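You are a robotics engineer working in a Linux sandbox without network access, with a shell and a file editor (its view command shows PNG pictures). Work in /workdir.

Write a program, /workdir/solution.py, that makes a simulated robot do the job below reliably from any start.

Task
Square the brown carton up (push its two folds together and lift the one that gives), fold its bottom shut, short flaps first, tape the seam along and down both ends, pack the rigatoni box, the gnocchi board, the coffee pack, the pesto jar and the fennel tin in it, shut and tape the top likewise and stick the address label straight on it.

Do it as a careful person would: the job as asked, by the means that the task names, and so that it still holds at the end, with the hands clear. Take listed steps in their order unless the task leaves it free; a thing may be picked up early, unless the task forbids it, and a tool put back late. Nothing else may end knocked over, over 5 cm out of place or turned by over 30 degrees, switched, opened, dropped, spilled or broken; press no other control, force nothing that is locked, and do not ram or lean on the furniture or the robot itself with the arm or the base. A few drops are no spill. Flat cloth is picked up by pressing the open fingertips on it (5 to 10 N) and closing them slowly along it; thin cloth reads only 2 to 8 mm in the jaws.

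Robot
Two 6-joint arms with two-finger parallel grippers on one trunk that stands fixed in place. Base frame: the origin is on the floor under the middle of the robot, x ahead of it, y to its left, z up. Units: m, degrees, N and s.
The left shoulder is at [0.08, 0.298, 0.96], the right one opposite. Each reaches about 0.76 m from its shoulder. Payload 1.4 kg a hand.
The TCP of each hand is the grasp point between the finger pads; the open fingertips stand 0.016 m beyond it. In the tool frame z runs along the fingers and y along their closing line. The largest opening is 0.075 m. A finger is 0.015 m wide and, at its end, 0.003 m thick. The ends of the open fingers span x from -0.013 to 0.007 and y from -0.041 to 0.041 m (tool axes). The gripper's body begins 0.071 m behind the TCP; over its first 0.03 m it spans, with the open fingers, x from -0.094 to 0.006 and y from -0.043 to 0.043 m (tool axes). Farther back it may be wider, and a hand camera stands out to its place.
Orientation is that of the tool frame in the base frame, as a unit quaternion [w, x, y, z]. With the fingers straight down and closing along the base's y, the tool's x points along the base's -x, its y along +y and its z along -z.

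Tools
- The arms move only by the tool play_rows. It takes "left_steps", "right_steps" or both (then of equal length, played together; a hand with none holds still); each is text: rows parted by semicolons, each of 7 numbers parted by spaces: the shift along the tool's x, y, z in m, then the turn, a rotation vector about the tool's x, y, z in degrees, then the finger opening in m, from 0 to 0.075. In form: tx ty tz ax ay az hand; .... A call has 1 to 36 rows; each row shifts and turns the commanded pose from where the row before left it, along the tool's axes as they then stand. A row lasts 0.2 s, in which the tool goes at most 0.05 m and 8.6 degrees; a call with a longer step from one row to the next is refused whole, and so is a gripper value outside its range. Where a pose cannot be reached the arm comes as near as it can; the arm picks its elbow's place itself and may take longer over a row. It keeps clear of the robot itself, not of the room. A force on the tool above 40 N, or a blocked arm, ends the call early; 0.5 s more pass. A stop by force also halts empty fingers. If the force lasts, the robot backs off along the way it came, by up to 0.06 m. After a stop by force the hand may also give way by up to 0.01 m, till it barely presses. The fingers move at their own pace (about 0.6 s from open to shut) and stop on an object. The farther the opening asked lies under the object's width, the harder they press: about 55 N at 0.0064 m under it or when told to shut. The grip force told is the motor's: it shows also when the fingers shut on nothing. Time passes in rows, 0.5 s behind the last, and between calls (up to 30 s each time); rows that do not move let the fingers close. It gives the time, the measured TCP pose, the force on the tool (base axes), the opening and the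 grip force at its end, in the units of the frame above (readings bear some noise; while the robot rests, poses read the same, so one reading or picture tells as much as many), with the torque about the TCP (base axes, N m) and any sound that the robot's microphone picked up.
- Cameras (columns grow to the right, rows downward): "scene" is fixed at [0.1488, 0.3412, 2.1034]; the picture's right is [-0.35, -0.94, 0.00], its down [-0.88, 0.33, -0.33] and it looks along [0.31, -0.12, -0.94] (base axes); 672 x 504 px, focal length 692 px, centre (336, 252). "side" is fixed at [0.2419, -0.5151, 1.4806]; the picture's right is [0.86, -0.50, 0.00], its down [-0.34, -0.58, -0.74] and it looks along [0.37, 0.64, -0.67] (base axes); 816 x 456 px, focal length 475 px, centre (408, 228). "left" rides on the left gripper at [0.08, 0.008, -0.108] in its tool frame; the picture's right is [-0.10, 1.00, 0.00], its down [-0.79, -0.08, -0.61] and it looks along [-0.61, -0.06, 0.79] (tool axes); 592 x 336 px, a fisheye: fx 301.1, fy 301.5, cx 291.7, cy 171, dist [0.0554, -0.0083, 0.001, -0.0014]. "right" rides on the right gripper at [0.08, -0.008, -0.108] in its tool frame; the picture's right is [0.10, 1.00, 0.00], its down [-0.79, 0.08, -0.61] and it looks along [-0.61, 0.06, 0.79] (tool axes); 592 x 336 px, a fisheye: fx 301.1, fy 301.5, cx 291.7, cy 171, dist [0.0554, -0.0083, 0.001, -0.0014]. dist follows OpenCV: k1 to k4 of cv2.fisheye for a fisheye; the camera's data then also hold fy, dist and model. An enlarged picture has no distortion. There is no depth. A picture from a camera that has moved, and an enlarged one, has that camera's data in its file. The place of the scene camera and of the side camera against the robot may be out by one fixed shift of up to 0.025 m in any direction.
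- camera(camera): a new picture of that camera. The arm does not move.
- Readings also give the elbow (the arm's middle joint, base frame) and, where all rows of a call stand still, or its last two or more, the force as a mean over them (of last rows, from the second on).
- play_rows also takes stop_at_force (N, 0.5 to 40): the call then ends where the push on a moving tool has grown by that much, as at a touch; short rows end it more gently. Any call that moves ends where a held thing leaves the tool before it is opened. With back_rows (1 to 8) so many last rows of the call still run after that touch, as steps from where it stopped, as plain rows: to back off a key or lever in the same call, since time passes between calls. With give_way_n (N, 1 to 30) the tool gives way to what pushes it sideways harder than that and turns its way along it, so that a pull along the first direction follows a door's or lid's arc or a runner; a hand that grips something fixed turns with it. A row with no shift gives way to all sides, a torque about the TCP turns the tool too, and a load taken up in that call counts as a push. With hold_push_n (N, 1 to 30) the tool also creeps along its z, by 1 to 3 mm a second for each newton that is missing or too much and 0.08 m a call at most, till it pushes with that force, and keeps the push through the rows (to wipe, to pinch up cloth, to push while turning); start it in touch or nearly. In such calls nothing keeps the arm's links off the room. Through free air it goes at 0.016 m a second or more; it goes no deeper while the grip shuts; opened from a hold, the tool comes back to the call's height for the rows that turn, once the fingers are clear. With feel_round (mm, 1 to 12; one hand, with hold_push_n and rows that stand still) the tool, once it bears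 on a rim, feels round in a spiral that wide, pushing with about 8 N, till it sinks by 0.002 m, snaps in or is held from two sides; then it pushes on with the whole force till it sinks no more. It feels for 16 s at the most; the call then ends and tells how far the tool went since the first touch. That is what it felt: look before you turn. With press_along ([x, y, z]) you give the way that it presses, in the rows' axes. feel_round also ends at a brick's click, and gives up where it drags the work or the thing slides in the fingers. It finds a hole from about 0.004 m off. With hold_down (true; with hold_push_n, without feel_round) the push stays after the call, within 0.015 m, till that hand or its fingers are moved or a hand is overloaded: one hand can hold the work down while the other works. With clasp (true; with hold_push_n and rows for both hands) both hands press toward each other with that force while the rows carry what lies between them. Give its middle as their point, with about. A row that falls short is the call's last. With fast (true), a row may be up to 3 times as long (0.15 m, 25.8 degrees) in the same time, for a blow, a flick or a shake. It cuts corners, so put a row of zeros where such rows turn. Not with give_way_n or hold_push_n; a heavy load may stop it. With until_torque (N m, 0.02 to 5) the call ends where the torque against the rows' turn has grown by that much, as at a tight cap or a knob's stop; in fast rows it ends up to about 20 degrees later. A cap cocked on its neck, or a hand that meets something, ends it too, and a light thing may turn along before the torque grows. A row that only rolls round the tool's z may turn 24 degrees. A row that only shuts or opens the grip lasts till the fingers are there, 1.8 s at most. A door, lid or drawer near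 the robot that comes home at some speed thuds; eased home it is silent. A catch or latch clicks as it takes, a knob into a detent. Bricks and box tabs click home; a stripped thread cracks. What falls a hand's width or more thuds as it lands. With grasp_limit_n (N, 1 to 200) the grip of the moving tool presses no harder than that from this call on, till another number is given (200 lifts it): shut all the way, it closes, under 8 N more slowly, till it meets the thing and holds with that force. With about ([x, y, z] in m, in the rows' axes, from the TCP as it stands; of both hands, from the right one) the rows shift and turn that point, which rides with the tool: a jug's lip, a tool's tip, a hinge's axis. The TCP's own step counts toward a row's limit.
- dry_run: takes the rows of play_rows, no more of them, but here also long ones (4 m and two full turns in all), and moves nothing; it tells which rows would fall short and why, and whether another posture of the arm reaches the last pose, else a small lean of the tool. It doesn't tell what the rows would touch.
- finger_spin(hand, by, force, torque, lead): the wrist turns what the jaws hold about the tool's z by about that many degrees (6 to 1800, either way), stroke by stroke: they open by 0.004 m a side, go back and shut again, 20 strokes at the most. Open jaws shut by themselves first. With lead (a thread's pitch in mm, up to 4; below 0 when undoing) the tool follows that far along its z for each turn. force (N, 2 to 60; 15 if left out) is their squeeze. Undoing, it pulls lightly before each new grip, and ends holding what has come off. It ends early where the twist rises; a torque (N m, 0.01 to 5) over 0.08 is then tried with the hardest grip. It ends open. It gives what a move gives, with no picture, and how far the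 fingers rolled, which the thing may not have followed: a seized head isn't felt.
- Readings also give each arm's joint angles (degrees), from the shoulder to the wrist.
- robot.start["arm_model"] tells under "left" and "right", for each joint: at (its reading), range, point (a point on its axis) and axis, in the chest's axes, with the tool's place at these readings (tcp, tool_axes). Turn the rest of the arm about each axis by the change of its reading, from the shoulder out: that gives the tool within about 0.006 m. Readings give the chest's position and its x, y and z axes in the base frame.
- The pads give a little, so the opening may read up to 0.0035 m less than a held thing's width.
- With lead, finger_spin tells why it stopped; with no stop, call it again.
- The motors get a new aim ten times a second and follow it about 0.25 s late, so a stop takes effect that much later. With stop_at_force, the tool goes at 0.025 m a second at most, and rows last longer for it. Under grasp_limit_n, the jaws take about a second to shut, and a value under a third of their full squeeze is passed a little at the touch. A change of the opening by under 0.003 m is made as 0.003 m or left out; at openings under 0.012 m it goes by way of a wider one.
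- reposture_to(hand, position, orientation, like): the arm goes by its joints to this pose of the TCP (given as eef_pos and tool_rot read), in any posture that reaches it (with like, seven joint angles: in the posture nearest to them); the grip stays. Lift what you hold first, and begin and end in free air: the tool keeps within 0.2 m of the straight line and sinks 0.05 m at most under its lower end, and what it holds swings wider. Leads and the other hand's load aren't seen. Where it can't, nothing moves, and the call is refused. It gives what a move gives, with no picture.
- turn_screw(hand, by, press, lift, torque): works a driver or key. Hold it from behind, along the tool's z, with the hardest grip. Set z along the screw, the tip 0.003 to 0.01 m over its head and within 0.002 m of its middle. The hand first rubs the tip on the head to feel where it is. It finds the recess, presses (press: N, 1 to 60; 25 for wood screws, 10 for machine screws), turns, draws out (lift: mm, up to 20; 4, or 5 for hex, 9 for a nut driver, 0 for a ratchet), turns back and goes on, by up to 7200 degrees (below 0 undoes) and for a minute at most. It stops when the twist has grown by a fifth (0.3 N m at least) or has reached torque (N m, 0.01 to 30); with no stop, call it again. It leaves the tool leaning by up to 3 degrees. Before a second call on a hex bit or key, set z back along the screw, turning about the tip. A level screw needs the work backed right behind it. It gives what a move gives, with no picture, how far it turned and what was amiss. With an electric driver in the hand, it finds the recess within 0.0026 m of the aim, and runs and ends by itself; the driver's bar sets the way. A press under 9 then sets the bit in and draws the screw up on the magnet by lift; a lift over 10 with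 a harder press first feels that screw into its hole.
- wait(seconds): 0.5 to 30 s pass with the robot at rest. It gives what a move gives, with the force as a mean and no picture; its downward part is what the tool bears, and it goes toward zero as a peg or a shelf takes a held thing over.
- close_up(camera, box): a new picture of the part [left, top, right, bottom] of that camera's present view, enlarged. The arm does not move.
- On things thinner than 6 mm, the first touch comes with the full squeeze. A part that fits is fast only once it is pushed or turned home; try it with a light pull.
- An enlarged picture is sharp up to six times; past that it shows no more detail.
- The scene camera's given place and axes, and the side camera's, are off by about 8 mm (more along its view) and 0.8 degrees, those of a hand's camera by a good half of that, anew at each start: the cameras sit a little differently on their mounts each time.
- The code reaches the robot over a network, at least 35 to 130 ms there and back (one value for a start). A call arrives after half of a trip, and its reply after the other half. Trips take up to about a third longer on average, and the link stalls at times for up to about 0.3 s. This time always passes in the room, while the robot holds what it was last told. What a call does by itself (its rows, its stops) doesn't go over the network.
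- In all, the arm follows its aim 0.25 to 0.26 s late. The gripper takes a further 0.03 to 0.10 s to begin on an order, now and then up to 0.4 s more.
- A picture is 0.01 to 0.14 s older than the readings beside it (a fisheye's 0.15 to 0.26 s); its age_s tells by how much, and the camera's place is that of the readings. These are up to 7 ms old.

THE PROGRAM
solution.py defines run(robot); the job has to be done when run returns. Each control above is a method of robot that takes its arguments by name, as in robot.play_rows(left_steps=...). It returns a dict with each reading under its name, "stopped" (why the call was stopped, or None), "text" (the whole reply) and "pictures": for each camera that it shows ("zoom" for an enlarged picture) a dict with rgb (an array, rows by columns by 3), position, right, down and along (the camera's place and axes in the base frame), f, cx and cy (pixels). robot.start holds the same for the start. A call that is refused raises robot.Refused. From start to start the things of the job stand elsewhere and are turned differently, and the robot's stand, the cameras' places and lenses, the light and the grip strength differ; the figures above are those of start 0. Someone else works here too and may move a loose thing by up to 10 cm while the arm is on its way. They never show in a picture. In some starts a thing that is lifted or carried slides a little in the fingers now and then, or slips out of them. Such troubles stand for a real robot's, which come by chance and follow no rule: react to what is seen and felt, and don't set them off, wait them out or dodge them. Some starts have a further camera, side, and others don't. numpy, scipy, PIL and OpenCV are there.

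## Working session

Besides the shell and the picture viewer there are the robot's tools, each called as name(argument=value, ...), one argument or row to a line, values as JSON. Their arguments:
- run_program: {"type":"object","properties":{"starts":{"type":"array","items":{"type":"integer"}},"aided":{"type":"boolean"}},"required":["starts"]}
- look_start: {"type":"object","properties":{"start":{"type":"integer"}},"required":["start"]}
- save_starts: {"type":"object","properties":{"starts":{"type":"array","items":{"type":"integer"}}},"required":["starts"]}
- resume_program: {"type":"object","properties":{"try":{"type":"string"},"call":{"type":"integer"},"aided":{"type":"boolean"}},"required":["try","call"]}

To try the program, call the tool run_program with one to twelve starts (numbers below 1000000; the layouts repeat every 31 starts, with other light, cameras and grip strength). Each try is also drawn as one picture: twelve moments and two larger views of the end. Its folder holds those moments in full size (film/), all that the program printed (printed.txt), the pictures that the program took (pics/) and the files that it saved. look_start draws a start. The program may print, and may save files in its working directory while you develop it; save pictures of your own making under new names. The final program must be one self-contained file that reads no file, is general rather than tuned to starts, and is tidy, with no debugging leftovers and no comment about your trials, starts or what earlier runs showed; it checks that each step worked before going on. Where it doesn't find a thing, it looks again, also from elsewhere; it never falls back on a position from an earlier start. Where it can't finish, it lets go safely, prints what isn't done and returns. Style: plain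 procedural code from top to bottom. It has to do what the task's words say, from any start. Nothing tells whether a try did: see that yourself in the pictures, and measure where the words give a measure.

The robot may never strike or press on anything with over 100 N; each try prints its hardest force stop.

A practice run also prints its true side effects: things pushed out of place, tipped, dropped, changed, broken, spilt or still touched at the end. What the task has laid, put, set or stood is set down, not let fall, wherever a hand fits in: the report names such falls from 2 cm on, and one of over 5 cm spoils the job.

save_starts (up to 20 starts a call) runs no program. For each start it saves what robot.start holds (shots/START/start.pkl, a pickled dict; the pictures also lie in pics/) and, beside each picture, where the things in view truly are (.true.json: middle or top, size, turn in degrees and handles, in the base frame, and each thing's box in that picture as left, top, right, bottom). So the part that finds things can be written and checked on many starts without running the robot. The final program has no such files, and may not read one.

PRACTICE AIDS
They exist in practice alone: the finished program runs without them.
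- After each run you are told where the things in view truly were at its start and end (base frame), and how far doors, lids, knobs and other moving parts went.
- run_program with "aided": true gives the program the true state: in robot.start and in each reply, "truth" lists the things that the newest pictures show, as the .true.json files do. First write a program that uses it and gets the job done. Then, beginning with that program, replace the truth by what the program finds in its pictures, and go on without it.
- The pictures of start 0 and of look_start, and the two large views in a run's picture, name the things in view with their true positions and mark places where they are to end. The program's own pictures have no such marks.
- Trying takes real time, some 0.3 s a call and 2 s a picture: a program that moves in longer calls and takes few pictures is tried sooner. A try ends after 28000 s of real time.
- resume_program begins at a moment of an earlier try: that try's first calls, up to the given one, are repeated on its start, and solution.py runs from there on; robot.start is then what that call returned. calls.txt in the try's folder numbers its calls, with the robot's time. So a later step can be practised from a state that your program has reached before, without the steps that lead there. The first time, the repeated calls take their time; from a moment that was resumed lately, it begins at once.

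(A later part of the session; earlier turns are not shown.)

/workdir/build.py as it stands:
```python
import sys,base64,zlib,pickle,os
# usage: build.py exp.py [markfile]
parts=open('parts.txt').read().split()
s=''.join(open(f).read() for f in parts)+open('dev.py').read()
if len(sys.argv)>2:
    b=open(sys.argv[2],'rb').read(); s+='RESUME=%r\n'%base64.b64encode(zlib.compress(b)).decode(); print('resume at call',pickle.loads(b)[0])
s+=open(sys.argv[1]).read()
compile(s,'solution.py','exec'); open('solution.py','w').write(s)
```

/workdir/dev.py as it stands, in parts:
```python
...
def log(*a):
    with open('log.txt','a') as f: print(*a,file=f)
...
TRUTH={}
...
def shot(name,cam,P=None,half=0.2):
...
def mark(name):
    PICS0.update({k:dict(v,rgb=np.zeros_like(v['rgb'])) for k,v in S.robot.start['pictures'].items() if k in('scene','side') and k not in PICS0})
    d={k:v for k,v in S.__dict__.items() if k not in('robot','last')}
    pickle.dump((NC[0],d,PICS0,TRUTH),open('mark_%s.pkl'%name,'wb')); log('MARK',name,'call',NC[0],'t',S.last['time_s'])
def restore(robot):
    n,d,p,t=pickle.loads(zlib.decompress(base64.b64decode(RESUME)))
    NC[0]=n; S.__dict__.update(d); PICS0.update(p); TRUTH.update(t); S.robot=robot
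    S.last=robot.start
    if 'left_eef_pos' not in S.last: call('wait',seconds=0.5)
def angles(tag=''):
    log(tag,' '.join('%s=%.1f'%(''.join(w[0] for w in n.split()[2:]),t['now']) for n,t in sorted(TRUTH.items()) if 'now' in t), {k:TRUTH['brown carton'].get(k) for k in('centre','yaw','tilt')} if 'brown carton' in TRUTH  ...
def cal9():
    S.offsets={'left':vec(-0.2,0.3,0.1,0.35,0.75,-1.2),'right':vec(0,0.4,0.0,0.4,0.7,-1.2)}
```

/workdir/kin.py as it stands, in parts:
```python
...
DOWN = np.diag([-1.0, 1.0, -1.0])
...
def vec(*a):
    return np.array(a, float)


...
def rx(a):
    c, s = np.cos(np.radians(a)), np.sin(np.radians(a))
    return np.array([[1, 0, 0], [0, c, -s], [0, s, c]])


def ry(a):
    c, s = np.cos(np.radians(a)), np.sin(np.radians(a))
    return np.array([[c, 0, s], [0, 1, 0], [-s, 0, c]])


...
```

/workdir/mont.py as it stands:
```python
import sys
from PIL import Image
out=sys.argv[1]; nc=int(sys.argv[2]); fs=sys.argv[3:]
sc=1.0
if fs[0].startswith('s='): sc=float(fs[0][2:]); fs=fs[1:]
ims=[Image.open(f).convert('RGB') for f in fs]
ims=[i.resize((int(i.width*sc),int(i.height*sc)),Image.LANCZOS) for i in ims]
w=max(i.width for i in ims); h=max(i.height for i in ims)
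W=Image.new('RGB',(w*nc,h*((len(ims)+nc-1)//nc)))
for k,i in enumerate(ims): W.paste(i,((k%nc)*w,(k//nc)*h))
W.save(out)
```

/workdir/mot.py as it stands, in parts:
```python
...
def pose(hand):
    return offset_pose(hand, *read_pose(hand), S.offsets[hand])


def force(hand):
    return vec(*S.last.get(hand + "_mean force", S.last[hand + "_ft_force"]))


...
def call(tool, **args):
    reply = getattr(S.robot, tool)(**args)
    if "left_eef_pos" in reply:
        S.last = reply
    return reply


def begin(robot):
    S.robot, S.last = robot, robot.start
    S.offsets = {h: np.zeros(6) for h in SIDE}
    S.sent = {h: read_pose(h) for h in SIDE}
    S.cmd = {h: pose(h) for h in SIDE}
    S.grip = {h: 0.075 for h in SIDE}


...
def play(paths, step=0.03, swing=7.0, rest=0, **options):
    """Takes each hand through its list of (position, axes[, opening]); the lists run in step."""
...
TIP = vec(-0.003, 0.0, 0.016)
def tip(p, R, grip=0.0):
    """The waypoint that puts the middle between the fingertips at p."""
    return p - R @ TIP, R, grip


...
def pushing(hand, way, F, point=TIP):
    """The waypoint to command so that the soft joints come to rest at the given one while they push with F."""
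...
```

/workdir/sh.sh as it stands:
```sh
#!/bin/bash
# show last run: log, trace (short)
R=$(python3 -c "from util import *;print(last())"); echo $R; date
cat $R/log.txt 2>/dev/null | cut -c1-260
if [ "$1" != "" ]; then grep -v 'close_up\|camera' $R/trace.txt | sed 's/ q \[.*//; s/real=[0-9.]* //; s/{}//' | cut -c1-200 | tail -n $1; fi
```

resume_program(
  try="015_start9",
  call=2,
  aided=true,
)

```text
start 9: the program ran to its end; ended at 25 s after 15 calls; force stops 0; side effects: none; picture: runs/016_start9/film.png
truly, at the start (base frame, m): brown carton middle [0.41, -0.045, 0.742], turned -90.0 degrees; rigatoni box middle [0.591, 0.324, 0.761], turned 10.0 degrees; brown carton inside top [0.36, -0.045, 0.828], turned -90.0 degrees; gnocchi board middle [0.455, 0.44, 0.748], turned 12.0 degrees; coffee pack middle [0.386, 0.341, 0.76], turned -20.0 degrees; pesto jar middle [0.605, 0.144, 0.766], turned 67.0 degrees; fennel tin middle [0.623, 0.008, 0.76], turned -145.0 degrees; address label middle [0.635, -0.3, 0.815], turned -90.0 degrees; red tape gun middle [0.439, -0.466, 0.769], turned 10.0 degrees; brown carton right bottom flap middle [0.315, -0.25, 0.745], turned to -0.0 degrees (shut 90.0, open 0.0); brown carton back bottom flap middle [0.311, -0.215, 0.752], turned to 0.0 degrees (shut 90.0, open 0.0); brown carton left bottom flap middle [0.315, -0.01, 0.749], turned to 0.0 degrees (shut 90.0, open 0.0); brown carton right wall middle [0.41, -0.25, 0.745], turned to 2.0 degrees (shut 90.0, open 0.0); brown carton left wall middle [0.41, -0.01, 0.749], turned to 2.0 degrees (shut 90.0, open 0.0); brown carton back wall middle [0.41, -0.215, 0.752], turned to 178.0 degrees (shut 90.0, open 0.0); brown carton front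 bottom flap middle [0.311, -0.045, 0.742], turned to 0.0 degrees (shut 90.0, open 0.0)
truly, at the end (base frame, m): brown carton middle [0.416, -0.027, 0.742], turned -87.0 degrees; rigatoni box middle [0.591, 0.324, 0.761], turned 10.0 degrees; brown carton inside top [0.366, -0.03, 0.828], turned -87.0 degrees; gnocchi board middle [0.455, 0.44, 0.748], turned 12.0 degrees; coffee pack middle [0.386, 0.341, 0.76], turned -20.0 degrees; pesto jar middle [0.605, 0.144, 0.766], turned 67.0 degrees; fennel tin middle [0.623, 0.008, 0.76], turned -145.0 degrees; address label middle [0.635, -0.3, 0.815], turned -90.0 degrees; brown carton front bottom flap middle [0.317, -0.033, 0.742], turned to 0.0 degrees (shut 90.0, open 0.0); brown carton left bottom flap middle [0.319, 0.002, 0.748], turned to 0.3 degrees (shut 90.0, open 0.0); brown carton right wall middle [0.428, -0.232, 0.745], turned to 2.0 degrees (shut 90.0, open 0.0); brown carton right bottom flap middle [0.333, -0.238, 0.745], turned to -0.0 degrees (shut 90.0, open 0.0); brown carton back wall middle [0.426, -0.197, 0.752], turned to 178.0 degrees (shut 90.0, open 0.0); red tape gun middle [0.44, -0.473, 0.769], turned 9.0 degrees; brown carton back bottom flap middle [0.327, -0.203, 0.751], turned to 0.3 degrees (shut 90.0, open 0.0); brown carton left wall middle [0.414, 0.008, 0.749], turned to 2.0 degrees (shut 90.0, open 0.0)
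truly, parts that move: brown carton right bottom flap turns from 90 (shut) to 0 (open) degrees: -0 at the start, -0.2 to -0 on the way, -0 at the end; brown carton back bottom flap turns from 90 (shut) to 0 (open) degrees: 0 at the start, 0 to 0.6 on the way, 0.3 at the end; brown carton left bottom flap turns from 90 (shut) to 0 (open) degrees: 0 at the start, 0 to 0.4 on the way, 0.3 at the end; brown carton right wall turns from 90 (shut) to 0 (open) degrees: 2 at the start, 2 to 7.2 on the way, 2 at the end; brown carton left wall turns from 90 (shut) to 0 (open) degrees: 2 at the start, 2 to 7.2 on the way, 2 at the end; brown carton back wall turns from 90 (shut) to 0 (open) degrees: 178 at the start, 172.8 to 178 on the way, 178 at the end; brown carton front bottom flap turns from 90 (shut) to 0 (open) degrees: 0 at the start, 0 to 0 on the way, 0 at the end; brown carton right top flap turns from 90 (shut) to 0 (open) degrees: -0 at the start, -0 to 0.1 on the way, 0.1 at the end
```

```bash
cd /workdir && ./sh.sh 30; R=$(ls -d runs/*|tail -1); python3 mont.py v/m.png 3 s=0.6 $R/a[3456].png $R/b[01].png
```

```text
/workdir/runs/016_start9
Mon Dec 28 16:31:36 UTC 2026
a3 bbf=0.0 bw=178.0 fbf=-0.0 lbf=0.3 lw=2.0 rbf=-0.0 rw=2.0 {'centre': [0.418, -0.045, 0.742], 'yaw': -91.0, 'tilt': 0}
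a4 bbf=0.0 bw=175.6 fbf=-0.0 lbf=0.3 lw=4.4 rbf=-0.0 rw=4.4 {'centre': [0.418, -0.043, 0.742], 'yaw': -90.0, 'tilt': 0}
a5 bbf=0.3 bw=172.8 fbf=-0.0 lbf=0.3 lw=7.2 rbf=-0.0 rw=7.2 {'centre': [0.418, -0.041, 0.749], 'yaw': -89.0, 'tilt': 3}
a6 bbf=0.6 bw=175.6 fbf=0.0 lbf=0.4 lw=4.4 rbf=-0.2 rw=4.4 {'centre': [0.41, -0.027, 0.784], 'yaw': -86.0, 'tilt': 16}
b0 bbf=0.6 bw=175.6 fbf=0.0 lbf=0.4 lw=4.4 rbf=-0.2 rtf=-0.0 rw=4.4 {'centre': [0.41, -0.027, 0.784], 'yaw': -86.0, 'tilt': 16}
MARK open call 13 t 15.8
b1 bbf=0.3 bw=178.0 fbf=0.0 lbf=0.3 lw=2.0 rbf=-0.0 rtf=0.1 rw=2.0 {'centre': [0.416, -0.027, 0.742], 'yaw': -87.0, 'tilt': 0}
b2 bbf=0.3 bw=178.0 fbf=0.0 lbf=0.3 lw=2.0 rbf=-0.0 rtf=0.1 rw=2.0 {'centre': [0.416, -0.027, 0.742], 'yaw': -87.0, 'tilt': 0}
3 play_rows t=7.0 
    l cmd [ 0.2747 -0.067   0.7617] err [-0.8  0.2  0.5] rot [0.  0.2 0.4] F [-3.3  6.6  1.9] M [-0.02, -0.05, 0.06] w 0.0000
    r cmd [ 0.407  -0.3585  0.758 ] err [ 0.2  0.4 -0.4] rot [ 0.3  0.3 -0.1] F [ 4.  -2.5 -1.3] M [0.02, 0.07, -0.01] w 0.0000
4 play_rows t=8.5 
    l cmd [ 0.2662 -0.0665  0.7522] err [ 4.8 -0.7  7.3] rot [ 0.4 -1.8 -0.1] F [ 1.6 -4.8  9.3] M [-0.03, 0.03, 0.0] w 0.0000
5 play_rows t=10.5 
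    r cmd [ 0.415  -0.3355  0.758 ] err [-1.6 -6.9 -2.1] rot [-1.5  0.3  0.6] F [ 2.2 -4.9  1.2] M [0.03, 0.0, -0.02] w 0.0000
7 play_rows t=11.8 
    r cmd [ 0.415  -0.3324  0.7691] err [ 0.8 -7.9 -5.4] rot [-2.3  0.2  0.4] F [ 2.2 -3.1 -3.2] M [-0.08, 0.01, -0.05] w 0.0000
9 play_rows t=13.4 
    r cmd [ 0.415  -0.3293  0.7853] err [ 3.5 -8.5 -6.1] rot [-2.6 -0.6  0.7] F [ 6.3 -2.8 -4.8] M [-0.08, 0.09, -0.02] w 0.0000
11 play_rows t=15.8 
    r cmd [ 0.415  -0.3145  0.8222] err [  7.6 -10.6  -8. ] rot [-3.4 -1.7  0.8] F [ 1.  -3.1 -3.6] M [-0.17, -0.06, 0.02] w 0.0000
14 play_rows t=19.1 
    r cmd [ 0.415  -0.3305  0.758 ] err [-0.8  0.6  0.7] rot [ 0.6 -0.   0.1] F [-5.8  0.8  2.3] M [0.02, 0.01, 0.04] w 0.0000
16 wait t=25.0 {'seconds': 5}
```

View /workdir/v/m.png

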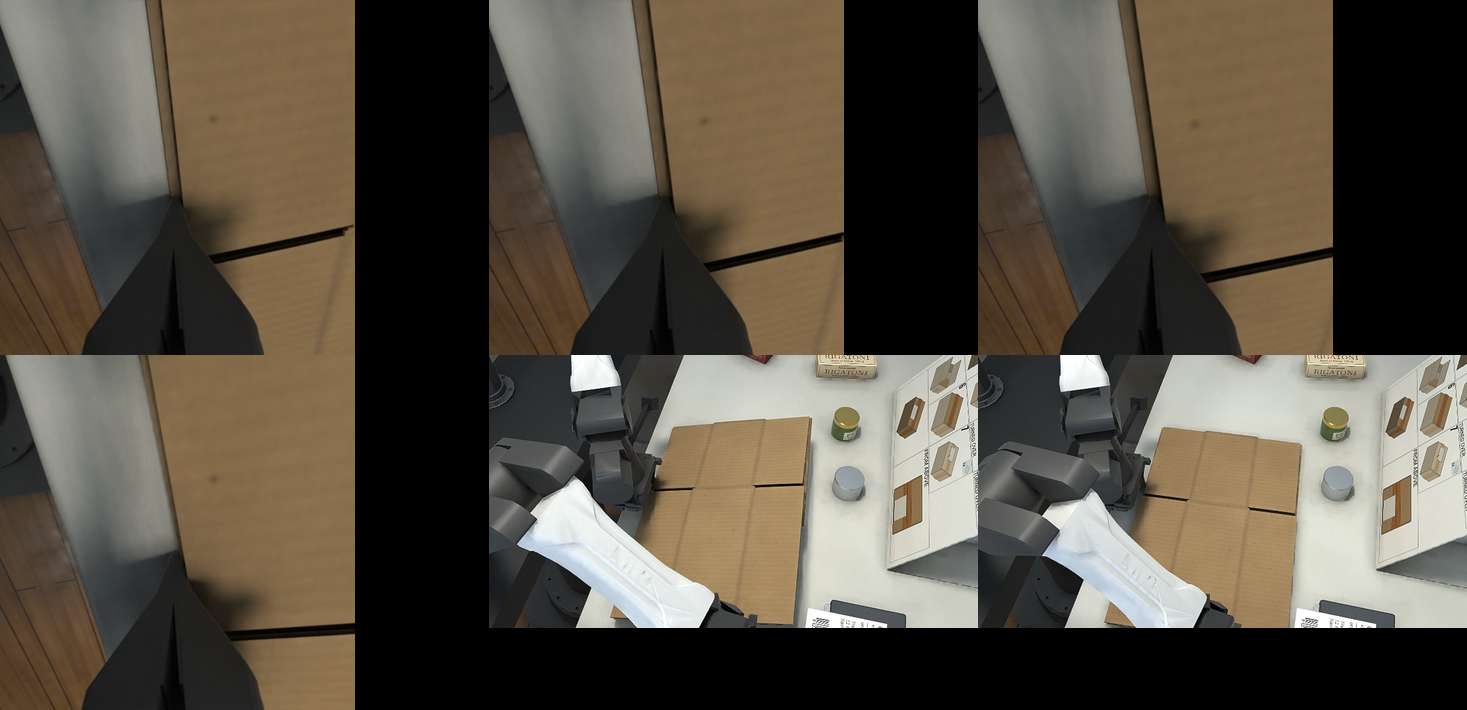

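```bash
cd /workdir && cat > e7.py <<'EOF'
def state():
    call('close_up',camera='side',box=[250,100,650,330])
    c=TRUTH['brown carton']
    return max(TRUTH[k]['now'] for k in ('brown carton right wall','brown carton left wall')), vec(*c['centre'])
def run(robot):
    begin(robot); cal9()
    C=vec(0.41,-0.045,0.74)
    for tl,tr,zr in [(20,-8,0.003),(30,-8,0.003),(40,-8,0.003),(30,20,0.0085),(30,20,0.0105),(30,9,0.003),(9,9,0.003)]:
        RL=rx(-tl)@DOWN; RR=rx(tr)@DOWN
        l=C+vec(0,0.123+0.003,0.003*np.sin(np.radians(tl))); r=C+vec(0,-0.293-0.002,zr)
        play({'left':[tip(l+0.01*Y+0.02*Z,RL),tip(l+0.004*Y+0.003*Z,RL)],'right':[tip(r-0.012*Y+0.02*Z,RR),tip(r-0.012*Y,RR)]},step=0.025,rest=1)
        play({'left':[pushing('left',tip(l,RL),-6*Z)]},step=0.006)
        r=r+0.004*Y
        play({'left':[pushing('left',tip(l,RL),-f*Y-6*Z) for f in (0,4)],'right':[pushing('right',tip(r,RR),f*Y) for f in (0,4)]},step=0.006)
        out=[]
        for k,f in enumerate([8,12,16,20,25,30,36]):
            play({'left':[pushing('left',tip(l,RL),-f*Y-6*Z)],'right':[pushing('right',tip(r+0.010*Z,RR),f*Y)]},step=0.008,rest=1)
            a,c=state(); out.append('%.0f:%.1f'%((force('left')[1]-force('right')[1])/2,a))
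            if a>3.5: break
        log(tl,tr,zr,' '.join(out),c,'tips',pose('left')[0]+pose('left')[1]@TIP,pose('right')[0]+pose('right')[1]@TIP)
        play({'left':[pushing('left',tip(l,RL),-4*Y-6*Z),tip(l+0.012*Y+0.002*Z,RL)],'right':[pushing('right',tip(r,RR),4*Y),tip(r-0.015*Y,RR)]},step=0.015)
        a,c=state(); C=vec(c[0],c[1],0.74)
EOF
python3 build.py e7.py
```

```text
(no output)
```

run_program(
  starts=[9],
  aided=true,
)

```text
start 9: the program ran to its end; ended at 87 s after 97 calls; force stops 0; side effects: none; picture: runs/017_start9/film.png
truly, at the start (base frame, m): brown carton middle [0.41, -0.045, 0.742], turned -90.0 degrees; rigatoni box middle [0.591, 0.324, 0.761], turned 10.0 degrees; brown carton inside top [0.36, -0.045, 0.828], turned -90.0 degrees; gnocchi board middle [0.455, 0.44, 0.748], turned 12.0 degrees; coffee pack middle [0.386, 0.341, 0.76], turned -20.0 degrees; pesto jar middle [0.605, 0.144, 0.766], turned 67.0 degrees; fennel tin middle [0.623, 0.008, 0.76], turned -145.0 degrees; address label middle [0.635, -0.3, 0.815], turned -90.0 degrees; red tape gun middle [0.439, -0.466, 0.769], turned 10.0 degrees; brown carton right bottom flap middle [0.315, -0.25, 0.745], turned to -0.0 degrees (shut 90.0, open 0.0); brown carton back bottom flap middle [0.311, -0.215, 0.752], turned to 0.0 degrees (shut 90.0, open 0.0); brown carton left bottom flap middle [0.315, -0.01, 0.749], turned to 0.0 degrees (shut 90.0, open 0.0); brown carton right wall middle [0.41, -0.25, 0.745], turned to 2.0 degrees (shut 90.0, open 0.0); brown carton left wall middle [0.41, -0.01, 0.749], turned to 2.0 degrees (shut 90.0, open 0.0); brown carton back wall middle [0.41, -0.215, 0.752], turned to 178.0 degrees (shut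 90.0, open 0.0); brown carton front bottom flap middle [0.311, -0.045, 0.742], turned to 0.0 degrees (shut 90.0, open 0.0)
truly, at the end (base frame, m): brown carton middle [0.41, -0.02, 0.742], turned -88.0 degrees; rigatoni box middle [0.591, 0.324, 0.761], turned 10.0 degrees; brown carton inside top [0.361, -0.021, 0.828], turned -88.0 degrees; gnocchi board middle [0.455, 0.44, 0.748], turned 12.0 degrees; coffee pack middle [0.386, 0.341, 0.76], turned -20.0 degrees; pesto jar middle [0.605, 0.144, 0.766], turned 67.0 degrees; fennel tin middle [0.623, 0.008, 0.76], turned -145.0 degrees; address label middle [0.635, -0.3, 0.815], turned -90.0 degrees; brown carton left wall middle [0.409, 0.015, 0.749], turned to 2.0 degrees (shut 90.0, open 0.0); brown carton right wall middle [0.416, -0.225, 0.745], turned to 2.0 degrees (shut 90.0, open 0.0); brown carton left top flap middle [0.504, 0.018, 0.749], turned to 0.0 degrees (shut 90.0, open 0.0); brown carton right bottom flap middle [0.322, -0.228, 0.745], turned to -0.0 degrees (shut 90.0, open 0.0); brown carton back wall middle [0.415, -0.19, 0.752], turned to 178.0 degrees (shut 90.0, open 0.0); brown carton left bottom flap middle [0.314, 0.012, 0.749], turned to 0.1 degrees (shut 90.0, open 0.0); red tape gun middle [0.439, -0.466, 0.769], turned 10.0 degrees; brown carton front top flap middle [0.509, -0.017, 0.742], turned to 0.3 degrees (shut 90.0, open 0.0)
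truly, parts that move: brown carton right bottom flap turns from 90 (shut) to 0 (open) degrees: -0 at the start, -0 to -0 on the way, -0 at the end; brown carton back bottom flap turns from 90 (shut) to 0 (open) degrees: 0 at the start, 0 to 0.1 on the way, 0.1 at the end; brown carton left bottom flap turns from 90 (shut) to 0 (open) degrees: 0 at the start, 0 to 0.1 on the way, 0.1 at the end; brown carton right wall turns from 90 (shut) to 0 (open) degrees: 2 at the start, 2 to 5.5 on the way, 2 at the end; brown carton left wall turns from 90 (shut) to 0 (open) degrees: 2 at the start, 2 to 5.5 on the way, 2 at the end; brown carton back wall turns from 90 (shut) to 0 (open) degrees: 178 at the start, 174.5 to 178 on the way, 178 at the end; brown carton front bottom flap turns from 90 (shut) to 0 (open) degrees: 0 at the start, 0 to 0 on the way, 0 at the end; brown carton left top flap turns from 90 (shut) to 0 (open) degrees: 0 at the start, 0 to 0 on the way, 0 at the end
```

```bash
cd /workdir && ./sh.sh
```

```text
/workdir/runs/017_start9
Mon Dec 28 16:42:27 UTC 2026
20 -8 0.003 6:2.0 9:2.0 13:2.0 15:2.0 21:2.0 24:2.0 1:2.0 [ 0.404 -0.039  0.742] tips [0.4004 0.0853 0.7407] [ 0.4102 -0.3266  0.7524]
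30 -8 0.003 9:2.0 12:2.0 15:2.0 19:4.9 [ 0.406 -0.044  0.742] tips [0.4055 0.0735 0.7414] [ 0.4043 -0.3323  0.7518]
40 -8 0.003 9:2.0 12:2.0 16:5.5 [ 0.407 -0.041  0.742] tips [0.4023 0.0778 0.7415] [ 0.4072 -0.3306  0.753 ]
30 20 0.0085 8:2.0 10:4.9 [ 0.408 -0.037  0.742] tips [0.4066 0.0825 0.7407] [ 0.4101 -0.3258  0.7562]
30 20 0.0105 8:2.0 11:2.0 14:5.1 [ 0.409 -0.033  0.742] tips [0.407  0.0857 0.7406] [ 0.4096 -0.3208  0.758 ]
30 9 0.003 9:2.0 11:2.0 14:2.0 16:2.0 21:2.0 25:2.0 2:2.0 [ 0.411 -0.027  0.742] tips [0.4035 0.0944 0.7406] [ 0.4187 -0.3201  0.7502]
9 9 0.003 9:2.0 13:2.0 16:2.0 19:2.4 22:5.0 [ 0.411 -0.019  0.742] tips [0.4059 0.0964 0.7416] [ 0.4127 -0.3045  0.7536]
```

```bash
cd /workdir && cat > e8.py <<'EOF'
def look(n):
    shot(n,'side',vec(0.41,-0.05,0.82),0.42); angles(n)
def run(robot):
    begin(robot); cal9()
    C=vec(0.41,-0.045,0.74)
    def L(a,f,shift=0):
        tl=35+max(0,a-75)*0.6
        return pushing('left',tip(C+vec(0,0.126-shift,0.003*np.sin(np.radians(tl))),rx(-tl)@DOWN),-f*Y-4*Z)
    def Rr(a,f,up=0.006):
        s,c=np.sin(np.radians(a)),np.cos(np.radians(a))
        el=np.degrees(np.arctan2(0.17*s,0.24+0.17*c)); R=rx(-8-0.5*el)@DOWN
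        fold=C+vec(0,-0.12-0.17*c-0.003,0.003+0.17*s+0.003+up)
        return pushing('right',tip(fold+R@vec(0,0,0.009)-0.003*Y,R),f*(rx(-el)@Y))
    l,r=L(2,0),Rr(2,0,0)
    play({'left':[(l[0]+0.01*Y+0.06*Z,l[1],0),(l[0]+0.004*Y+0.006*Z,l[1],0)],'right':[(r[0]-0.012*Y+0.06*Z,r[1],0),(r[0]-0.012*Y,r[1],0)]},step=0.025,rest=1)
    play({'left':[L(2,0)]},step=0.006)
    play({'left':[L(2,4),L(2,14),L(2,28)],'right':[Rr(2,5,0),Rr(2,14,0.002),Rr(2,28,0.010)]},step=0.008,rest=1)
    look('a0')
    for k,(a,f) in enumerate([(10,22),(20,16),(35,10),(60,6),(90,4)]):
        play({'left':[L(a,f)],'right':[Rr(a,f)]},step=0.012,rest=1)
        look('a%d'%(k+1))
    mark('sq')
    for top in (90,105,120):
        play({'left':[L(a,4) for a in range(80,top+1,5)],'right':[Rr(a,4) for a in range(80,top+1,5)]},step=0.015,rest=1)
        look('b%d'%top)
        play({'right':[Rr(a,0) for a in range(top,top-41,-10)]},step=0.015,rest=1)
        look('c%d'%top)
    call('wait',seconds=10); look('d')
EOF
python3 build.py e8.py
```

```text
(no output)
```

run_program(
  starts=[9],
  aided=true,
)

```text
start 9: the program ran to its end; ended at 42 s after 28 calls; force stops 0; side effects: none; picture: runs/018_start9/film.png
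truly, at the start (base frame, m): brown carton middle [0.41, -0.045, 0.742], turned -90.0 degrees; rigatoni box middle [0.591, 0.324, 0.761], turned 10.0 degrees; brown carton inside top [0.36, -0.045, 0.828], turned -90.0 degrees; gnocchi board middle [0.455, 0.44, 0.748], turned 12.0 degrees; coffee pack middle [0.386, 0.341, 0.76], turned -20.0 degrees; pesto jar middle [0.605, 0.144, 0.766], turned 67.0 degrees; fennel tin middle [0.623, 0.008, 0.76], turned -145.0 degrees; address label middle [0.635, -0.3, 0.815], turned -90.0 degrees; red tape gun middle [0.439, -0.466, 0.769], turned 10.0 degrees; brown carton right bottom flap middle [0.315, -0.25, 0.745], turned to -0.0 degrees (shut 90.0, open 0.0); brown carton back bottom flap middle [0.311, -0.215, 0.752], turned to 0.0 degrees (shut 90.0, open 0.0); brown carton left bottom flap middle [0.315, -0.01, 0.749], turned to 0.0 degrees (shut 90.0, open 0.0); brown carton right wall middle [0.41, -0.25, 0.745], turned to 2.0 degrees (shut 90.0, open 0.0); brown carton left wall middle [0.41, -0.01, 0.749], turned to 2.0 degrees (shut 90.0, open 0.0); brown carton back wall middle [0.41, -0.215, 0.752], turned to 178.0 degrees (shut 90.0, open 0.0); brown carton front bottom flap middle [0.311, -0.045, 0.742], turned to 0.0 degrees (shut 90.0, open 0.0)
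truly, at the end (base frame, m): brown carton middle [0.409, -0.044, 0.742], turned -90.0 degrees; rigatoni box middle [0.591, 0.324, 0.761], turned 10.0 degrees; brown carton inside top [0.359, -0.045, 0.828], turned -90.0 degrees; gnocchi board middle [0.455, 0.44, 0.748], turned 12.0 degrees; coffee pack middle [0.386, 0.341, 0.76], turned -20.0 degrees; pesto jar middle [0.605, 0.144, 0.766], turned 67.0 degrees; fennel tin middle [0.623, 0.008, 0.76], turned -145.0 degrees; address label middle [0.635, -0.3, 0.815], turned -90.0 degrees; brown carton left wall middle [0.409, 0.002, 0.787], turned to 29.4 degrees (shut 90.0, open 0.0); brown carton back wall middle [0.409, -0.192, 0.829], turned to 150.6 degrees (shut 90.0, open 0.0); brown carton left top flap middle [0.504, 0.003, 0.787], turned to 0.0 degrees (shut 90.0, open 0.0); brown carton left bottom flap middle [0.314, 0.002, 0.787], turned to -0.0 degrees (shut 90.0, open 0.0); brown carton back bottom flap middle [0.31, -0.193, 0.829], turned to -0.0 degrees (shut 90.0, open 0.0); brown carton back top flap middle [0.508, -0.192, 0.829], turned to 0.0 degrees (shut 90.0, open 0.0); brown carton front top flap middle [0.508, -0.044, 0.742], turned to 0.2 degrees (shut 90.0, open 0.0); brown carton front bottom flap middle [0.31, -0.045, 0.742], turned to 0.1 degrees (shut 90.0, open 0.0)
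truly, parts that move: brown carton right bottom flap turns from 90 (shut) to 0 (open) degrees: -0 at the start, -0 to -0 on the way, -0 at the end; brown carton back bottom flap turns from 90 (shut) to 0 (open) degrees: 0 at the start, 0 to 0 on the way, -0 at the end; brown carton left bottom flap turns from 90 (shut) to 0 (open) degrees: 0 at the start, 0 to 0 on the way, -0 at the end; brown carton right wall turns from 90 (shut) to 0 (open) degrees: 2 at the start, 2 to 90.3 on the way, 29.4 at the end; brown carton left wall turns from 90 (shut) to 0 (open) degrees: 2 at the start, 2 to 90.3 on the way, 29.4 at the end; brown carton back wall turns from 90 (shut) to 0 (open) degrees: 178 at the start, 89.7 to 178 on the way, 150.6 at the end; brown carton front bottom flap turns from 90 (shut) to 0 (open) degrees: 0 at the start, 0 to 0.1 on the way, 0.1 at the end; brown carton left top flap turns from 90 (shut) to 0 (open) degrees: 0 at the start, 0 to 0 on the way, 0 at the end
```

```bash
cd /workdir && ./sh.sh 30; R=$(ls -d runs/*|tail -1); python3 mont.py v/m.png 3 s=0.6 $R/a[245].png $R/b1*.png $R/d.png
```

```text
/workdir/runs/018_start9
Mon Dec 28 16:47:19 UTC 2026
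a0 bbf=-0.0 btf=0.0 bw=175.4 lbf=-0.0 ltf=0.0 lw=4.6 rbf=-0.0 rw=4.6 {'centre': [0.408, -0.038, 0.742], 'yaw': -90.0, 'tilt': 0}
a1 bbf=-0.0 btf=0.0 bw=169.2 lbf=-0.0 ltf=0.0 lw=10.8 rbf=-0.0 rw=10.8 {'centre': [0.408, -0.038, 0.742], 'yaw': -89.0, 'tilt': 0}
a2 bbf=-0.0 btf=0.0 bw=159.0 lbf=-0.0 ltf=0.0 lw=21.0 rbf=-0.0 rw=21.0 {'centre': [0.408, -0.038, 0.742], 'yaw': -89.0, 'tilt': 0}
a3 bbf=-0.0 btf=0.0 bw=143.4 lbf=-0.0 ltf=0.0 lw=36.6 rbf=-0.0 rtf=-0.0 rw=36.6 {'centre': [0.408, -0.04, 0.742], 'yaw': -90.0, 'tilt': 0}
a4 bbf=-0.0 btf=0.0 bw=120.4 lbf=-0.0 ltf=0.0 lw=59.6 rbf=-0.0 rtf=-0.0 rw=59.6 {'centre': [0.408, -0.04, 0.744], 'yaw': -90.0, 'tilt': 1}
a5 bbf=-0.0 btf=0.0 bw=90.5 lbf=-0.0 ltf=0.0 lw=89.5 rbf=-0.0 rtf=-0.0 rw=89.5 {'centre': [0.408, -0.04, 0.743], 'yaw': -90.0, 'tilt': 1}
MARK sq call 14 t 18.1
b90 bbf=-0.0 btf=0.0 bw=89.7 lbf=-0.0 ltf=0.0 lw=90.3 rbf=-0.0 rtf=-0.0 rw=90.3 {'centre': [0.408, -0.04, 0.743], 'yaw': -90.0, 'tilt': 1}
c90 bbf=-0.0 btf=0.0 bw=150.2 lbf=-0.0 ltf=0.0 lw=29.8 rbf=-0.0 rtf=-0.0 rw=29.8 {'centre': [0.409, -0.041, 0.742], 'yaw': -90.0, 'tilt': 0}
b105 bbf=-0.0 btf=0.0 bw=150.6 fbf=0.1 lbf=-0.0 ltf=0.0 lw=29.4 rbf=-0.0 rtf=-0.0 rw=29.4 {'centre': [0.409, -0.044, 0.742], 'yaw': -90.0, 'tilt': 0}
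c105 bbf=-0.0 btf=0.0 bw=150.6 fbf=0.1 ftf=0.2 lbf=-0.0 ltf=0.0 lw=29.4 rbf=-0.0 rtf=-0.0 rw=29.4 {'centre': [0.409, -0.044, 0.742], 'yaw': -90.0, 'tilt': 0}
b120 bbf=-0.0 btf=0.0 bw=150.6 fbf=0.1 ftf=0.2 lbf=-0.0 ltf=0.0 lw=29.4 rbf=-0.0 rtf=-0.0 rw=29.4 {'centre': [0.409, -0.044, 0.742], 'yaw': -90.0, 'tilt': 0}
c120 bbf=-0.0 btf=0.0 bw=150.6 fbf=0.1 ftf=0.2 lbf=-0.0 ltf=0.0 lw=29.4 rbf=-0.0 rtf=-0.0 rw=29.4 {'centre': [0.409, -0.044, 0.742], 'yaw': -90.0, 'tilt': 0}
d bbf=-0.0 btf=0.0 bw=150.6 fbf=0.1 ftf=0.2 lbf=-0.0 ltf=0.0 lw=29.4 rbf=-0.0 rtf=-0.0 rw=29.4 {'centre': [0.409, -0.044, 0.742], 'yaw': -90.0, 'tilt': 0}
    r cmd [ 0.4072 -0.2846  0.8124] err [  0.7 -31.9   0.7] rot [-8.6  0.2  2.9] F [ -1.3 -12.    0.1] M [0.0, -0.03, 0.09] w 0.0000
9 play_rows t=13.2 
    l cmd [0.4065 0.0767 0.7622] err [-4.6 13.4 -8. ] rot [4.4 0.7 0.1] F [-1.3  8.5 -0.2] M [0.1, 0.12, 0.01] w 0.0000
    r cmd [ 0.4078 -0.2806  0.8508] err [ -0.9 -16.5   2.8] rot [-4.3  0.7  1.5] F [-2.6 -6.9  0.9] M [0.05, -0.08, 0.07] w 0.0000
11 play_rows t=15.6 
    l cmd [0.4067 0.0839 0.7569] err [-4.3  7.3 -3. ] rot [1.9 0.9 0. ] F [3.2 3.6 0.2] M [0.08, -0.03, -0.01] w 0.0000
    r cmd [ 0.4078 -0.2371  0.9006] err [-0.4 -9.2  2.6] rot [-1.9  0.3  0.9] F [-4.5 -4.9 -0.4] M [0.0, 0.03, 0.05] w 0.0000
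13 play_rows t=18.1 
    l cmd [0.4067 0.0912 0.7518] err [-4.4  2.9  0.1] rot [0.9 1.3 0.1] F [-3.9  3.4  4.1] M [0.08, 0.03, 0.03] w 0.0000
    r cmd [ 0.4075 -0.1572  0.9235] err [-0.6 -6.8  2.4] rot [-1.2  0.4  0.9] F [-5.8 -5.5 -1.6] M [0.0, 0.04, 0.06] w 0.0000
15 play_rows t=20.1 
    l cmd [0.4067 0.0912 0.7518] err [-4.4  2.7  0.1] rot [1.2 1.3 0.3] F [-1.1  2.5  4.8] M [0.08, 0.11, 0.02] w 0.0000
    r cmd [ 0.4075 -0.1572  0.9235] err [-0.4 -4.6  3.1] rot [-1.2  0.5  0.5] F [-6.5 -5.9 -1.6] M [-0.02, -0.01, 0.04] w 0.0000
17 play_rows t=23.1 
    r cmd [ 0.407  -0.2781  0.8889] err [-1.  -0.3 -0.7] rot [-0.4  0.2 -0.3] F [4.8 1.  0.5] M [-0.01, -0.02, -0.04] w 0.0000
19 play_rows t=26.0 
    l cmd [0.4067 0.094  0.7485] err [-0.3 -1.   3. ] rot [ 5.8  0.3 -0.1] F [-4.7 -0.1  2. ] M [0.06, -0.04, 0.02] w 0.0000
    r cmd [ 0.4074 -0.1132  0.917 ] err [ -0.5 -38.5   4.5] rot [2.5 0.1 0.4] F [-5.3 -3.6 -1.4] M [0.03, 0.01, -0.03] w 0.0000
    !! None ['right hand out of reach, approached as far as the arm can: row 10 (row 10: joint 4 at its end (1 is at the shoulder); short by 0.009 m and 1.0 degrees)']
21 play_rows t=27.2 
    r cmd [ 0.407  -0.2403  0.9126] err [ 0.3 90.6  8.7] rot [-1.6 -0.5 -0.6] F [-5.2 -3.3 -1.9] M [0.06, 0.0, 0.01] w 0.0000
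    !! None ['right hand out of reach, approached as far as the arm can: row 1 (row 1: joint 4 at its end (1 is at the shoulder); short by 0.013 m and 2.0 degrees)']
23 play_rows t=29.4 
    l cmd [0.407  0.0958 0.7447] err [ 0.2 -3.9  6.7] rot [13.7 -0.1  0.3] F [1.2 0.1 3.3] M [0.07, 0.0, -0.01] w 0.0000
    r cmd [ 0.4073 -0.0723  0.8995] err [ -1.6 -77.4  22. ] rot [ 4.1 -0.4  0.3] F [-7.5 -4.7 -2.3] M [0.02, -0.04, 0.03] w 0.0000
    !! None ['right hand out of reach, approached as far as the arm can: row 6 (row 6: joint 4 at its end (1 is at the shoulder); short by 0.009 m and 1.0 degrees)']
25 play_rows t=30.6 
    r cmd [ 0.407  -0.1977  0.9258] err [-2.7 52.2 -7.1] rot [ 0.6 -0.8 -1. ] F [-8.9 -5.1 -1.9] M [0.04, 0.04, 0.03] w 0.0000
    !! None ['right hand out of reach, approached as far as the arm can: row 1 (row 1: joint 4 at its end (1 is at the shoulder); short by 0.008 m and 1.0 degrees)']
27 wait t=41.5 {'seconds': 10}
```

View /workdir/v/m.png

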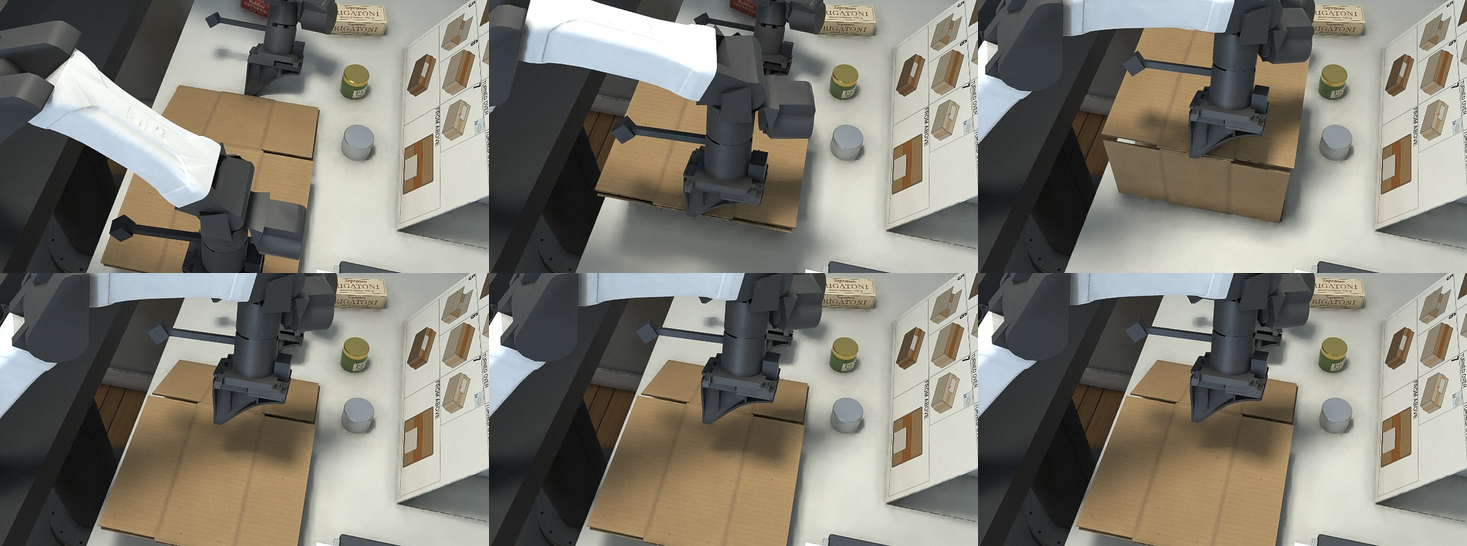

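```bash
cd /workdir && cat > e8b.py <<'EOF'
def look(n):
    shot(n,'side',vec(0.41,-0.05,0.82),0.42); angles(n)
def run(robot):
    restore(robot)
    C=vec(0.41,-0.045,0.74)
    def L(a,f,shift=0):
        tl=min(58,35+max(0,a-75)*0.7)
        return pushing('left',tip(C+vec(0,0.126-shift,0.003*np.sin(np.radians(tl))),rx(-tl)@DOWN),-f*Y-4*Z)
    def Rr(a,f,up=0.003,shift=0,tl=None):
        s,c=np.sin(np.radians(a)),np.cos(np.radians(a))
        el=np.degrees(np.arctan2(0.17*s,0.24+0.17*c)); R=ry(-12)@rx(-8 if tl is None else tl)@DOWN
        fold=C+vec(0,-0.12-0.17*c-0.003-shift,0.003+0.17*s+0.003+up)
        return pushing('right',tip(fold+0.012*vec(0,c,-s)-0.003*vec(0,s,c),R),f*(rx(-el)@Y))
    play({'left':[L(90,4,0.03)],'right':[Rr(90,4,0.0,0.03)]},step=0.012)
    look('a')
    for top in (105,118):
        play({'left':[L(a,4,0.03) for a in range(90,top+1,4)],'right':[Rr(a,4,0,0.03) for a in range(90,top+1,4)]},step=0.015,rest=1)
        look('b%d'%top)
        if top==118: mark('over')
        play({'right':[Rr(a,0,0,0.03) for a in range(top,44,-10)]},step=0.02,rest=1)
        look('c%d'%top)
        play({'left':[L(90,4,0.03)],'right':[Rr(a,4,0,0.03) for a in range(50,91,10)]},step=0.02)
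EOF
python3 build.py e8b.py runs/018_start9/mark_sq.pkl
```

```text
resume at call 14
```

resume_program(
  try="018_start9",
  call=14,
  aided=true,
)

```text
start 9: the program ran to its end; ended at 38 s after 12 calls; force stops 1, the hardest at 40 N; side effects: pp carton right is still touched; pp carton left is still touched; picture: runs/019_start9/film.png
truly, at the start (base frame, m): brown carton middle [0.41, -0.045, 0.742], turned -90.0 degrees; rigatoni box middle [0.591, 0.324, 0.761], turned 10.0 degrees; brown carton inside top [0.36, -0.045, 0.828], turned -90.0 degrees; gnocchi board middle [0.455, 0.44, 0.748], turned 12.0 degrees; coffee pack middle [0.386, 0.341, 0.76], turned -20.0 degrees; pesto jar middle [0.605, 0.144, 0.766], turned 67.0 degrees; fennel tin middle [0.623, 0.008, 0.76], turned -145.0 degrees; address label middle [0.635, -0.3, 0.815], turned -90.0 degrees; red tape gun middle [0.439, -0.466, 0.769], turned 10.0 degrees; brown carton right bottom flap middle [0.315, -0.25, 0.745], turned to -0.0 degrees (shut 90.0, open 0.0); brown carton back bottom flap middle [0.311, -0.215, 0.752], turned to 0.0 degrees (shut 90.0, open 0.0); brown carton left bottom flap middle [0.315, -0.01, 0.749], turned to 0.0 degrees (shut 90.0, open 0.0); brown carton right wall middle [0.41, -0.25, 0.745], turned to 2.0 degrees (shut 90.0, open 0.0); brown carton left wall middle [0.41, -0.01, 0.749], turned to 2.0 degrees (shut 90.0, open 0.0); brown carton back wall middle [0.41, -0.215, 0.752], turned to 178.0 degrees (shut 90.0, open 0.0); brown carton front bottom flap middle [0.311, -0.045, 0.742], turned to 0.0 degrees (shut 90.0, open 0.0)
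truly, at the end (base frame, m): brown carton middle [0.407, -0.072, 0.745], turned -91.0 degrees; rigatoni box middle [0.591, 0.324, 0.761], turned 10.0 degrees; brown carton inside top [0.359, -0.07, 0.832], turned -91.0 degrees; gnocchi board middle [0.455, 0.44, 0.748], turned 12.0 degrees; coffee pack middle [0.386, 0.341, 0.76], turned -20.0 degrees; pesto jar middle [0.605, 0.144, 0.766], turned 67.0 degrees; fennel tin middle [0.623, 0.008, 0.76], turned -145.0 degrees; address label middle [0.635, -0.3, 0.815], turned -90.0 degrees; brown carton left wall middle [0.412, 0.058, 0.831], turned to 95.0 degrees (shut 90.0, open 0.0); brown carton right wall middle [0.405, -0.186, 0.832], turned to 95.0 degrees (shut 90.0, open 0.0); brown carton left bottom flap middle [0.317, 0.06, 0.832], turned to -0.0 degrees (shut 90.0, open 0.0); brown carton left top flap middle [0.506, 0.055, 0.83], turned to 0.0 degrees (shut 90.0, open 0.0); brown carton right bottom flap middle [0.31, -0.184, 0.833], turned to -0.0 degrees (shut 90.0, open 0.0); brown carton back wall middle [0.41, -0.056, 0.918], turned to 85.0 degrees (shut 90.0, open 0.0); brown carton right top flap middle [0.5, -0.188, 0.831], turned to -0.0 degrees (shut 90.0, open 0.0); brown carton back bottom flap middle [0.311, -0.054, 0.919], turned to 0.0 degrees (shut 90.0, open 0.0)
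truly, parts that move: brown carton right bottom flap turns from 90 (shut) to 0 (open) degrees: -0 at the start, -0 to -0 on the way, -0 at the end; brown carton back bottom flap turns from 90 (shut) to 0 (open) degrees: 0 at the start, 0 to 0 on the way, 0 at the end; brown carton left bottom flap turns from 90 (shut) to 0 (open) degrees: 0 at the start, 0 to 0 on the way, -0 at the end; brown carton right wall turns from 90 (shut) to 0 (open) degrees: 2 at the start, 2 to 119.4 on the way, 95 at the end; brown carton left wall turns from 90 (shut) to 0 (open) degrees: 2 at the start, 2 to 119.4 on the way, 95 at the end; brown carton back wall turns from 90 (shut) to 0 (open) degrees: 178 at the start, 60.6 to 178 on the way, 85 at the end; brown carton front bottom flap turns from 90 (shut) to 0 (open) degrees: 0 at the start, 0 to 0 on the way, 0 at the end; brown carton left top flap turns from 90 (shut) to 0 (open) degrees: 0 at the start, 0 to 0 on the way, 0 at the end
```

```bash
cd /workdir && ./sh.sh 22; R=$(ls -d runs/*|tail -1); python3 mont.py v/m.png 3 s=0.6 $R/a.png $R/b1*.png $R/c1*.png
```

```text
/workdir/runs/019_start9
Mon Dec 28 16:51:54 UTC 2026
a bbf=-0.0 btf=0.0 bw=95.3 lbf=-0.0 ltf=0.0 lw=84.7 rbf=-0.0 rtf=-0.0 rw=84.7 {'centre': [0.408, -0.054, 0.744], 'yaw': -91.0, 'tilt': 1}
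b105 bbf=-0.0 btf=0.0 bw=77.2 lbf=-0.0 ltf=0.0 lw=102.9 rbf=-0.0 rtf=-0.0 rw=102.9 {'centre': [0.41, -0.067, 0.744], 'yaw': -91.0, 'tilt': 1}
c105 bbf=0.0 btf=0.0 bw=132.0 lbf=-0.0 ltf=0.0 lw=48.0 rbf=-0.0 rtf=-0.0 rw=48.0 {'centre': [0.41, -0.068, 0.742], 'yaw': -91.0, 'tilt': 0}
b118 bbf=0.0 btf=0.0 bw=60.6 lbf=-0.0 ltf=0.0 lw=119.4 rbf=-0.0 rtf=-0.0 rw=119.4 {'centre': [0.408, -0.069, 0.745], 'yaw': -91.0, 'tilt': 1}
MARK over call 23 t 31.2
c118 bbf=0.0 btf=0.0 bw=126.6 lbf=-0.0 ltf=0.0 lw=53.4 rbf=-0.0 rtf=-0.0 rw=53.4 {'centre': [0.409, -0.071, 0.742], 'yaw': -91.0, 'tilt': 0}
17 play_rows t=22.0 
    l cmd [0.4069 0.0643 0.748 ] err [-0.2  3.6  1.7] rot [0.1 0.3 0.1] F [-0.3  8.2  8. ] M [0.09, 0.05, -0.04] w 0.0000
    r cmd [ 0.4033 -0.1563  0.9144] err [-0.4 -0.6  0.9] rot [0.1 0.2 0.1] F [-6.  -4.6 -1.3] M [-0.04, 0.04, 0.02] w 0.0000
    !! None ['stops so far: 1, the hardest at 40 N']
19 play_rows t=25.8 
    r cmd [ 0.4038 -0.3096  0.8705] err [-3.6  0.9 -1. ] rot [-0.5  0.5 -0.6] F [ 0.2 -1.9  3.7] M [0.01, 0.1, -0.05] w 0.0000
    !! None ['stops so far: 1, the hardest at 40 N']
21 play_rows t=28.8 
    l cmd [0.4068 0.0618 0.7511] err [-0.1  2.4  0.5] rot [-0.1  0.3  0.1] F [-1.4  6.8  5.4] M [-0.01, -0.07, -0.04] w 0.0000
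    r cmd [ 0.4034 -0.1888  0.9172] err [-1.  -0.2  0.1] rot [-0.3  0.  -0.1] F [-3.9 -3.4 -0.7] M [-0.04, -0.02, 0.07] w 0.0000
    !! None ['stops so far: 1, the hardest at 40 N']
22 play_rows t=31.2 
    l cmd [0.4071 0.0651 0.7463] err [-0.6  1.1  2.6] rot [-0.2  0.3 -0. ] F [0.9 6.3 5.7] M [0.09, 0.06, -0.02] w 0.0000
    r cmd [ 0.4033 -0.1151  0.9001] err [-0.5 -0.2  1.1] rot [-0.   0.1 -0.1] F [-4.2 -3.9 -0.6] M [-0.02, -0.04, 0.03] w 0.0000
    !! None ['stops so far: 1, the hardest at 40 N']
24 play_rows t=35.4 
    r cmd [ 0.4038 -0.3037  0.8763] err [-2.1  2.5 -0.1] rot [-0.1  0.4 -0.7] F [-0.7 -0.5  3.6] M [-0.01, 0.06, -0.04] w 0.0000
    !! None ['stops so far: 1, the hardest at 40 N']
26 play_rows t=38.4 
    l cmd [0.4068 0.0618 0.7511] err [-0.4  0.2  0.6] rot [-0.5  0.1  0.1] F [0.8 4.  1.6] M [-0.08, 0.0, 0.03] w 0.0000
    r cmd [ 0.4034 -0.1888  0.9172] err [-1.   3.3 -1.8] rot [ 0.4 -0.2 -0. ] F [-4.5 -3.6 -0.2] M [0.04, -0.03, 0.07] w 0.0000
    !! None ['stops so far: 1, the hardest at 40 N']
```

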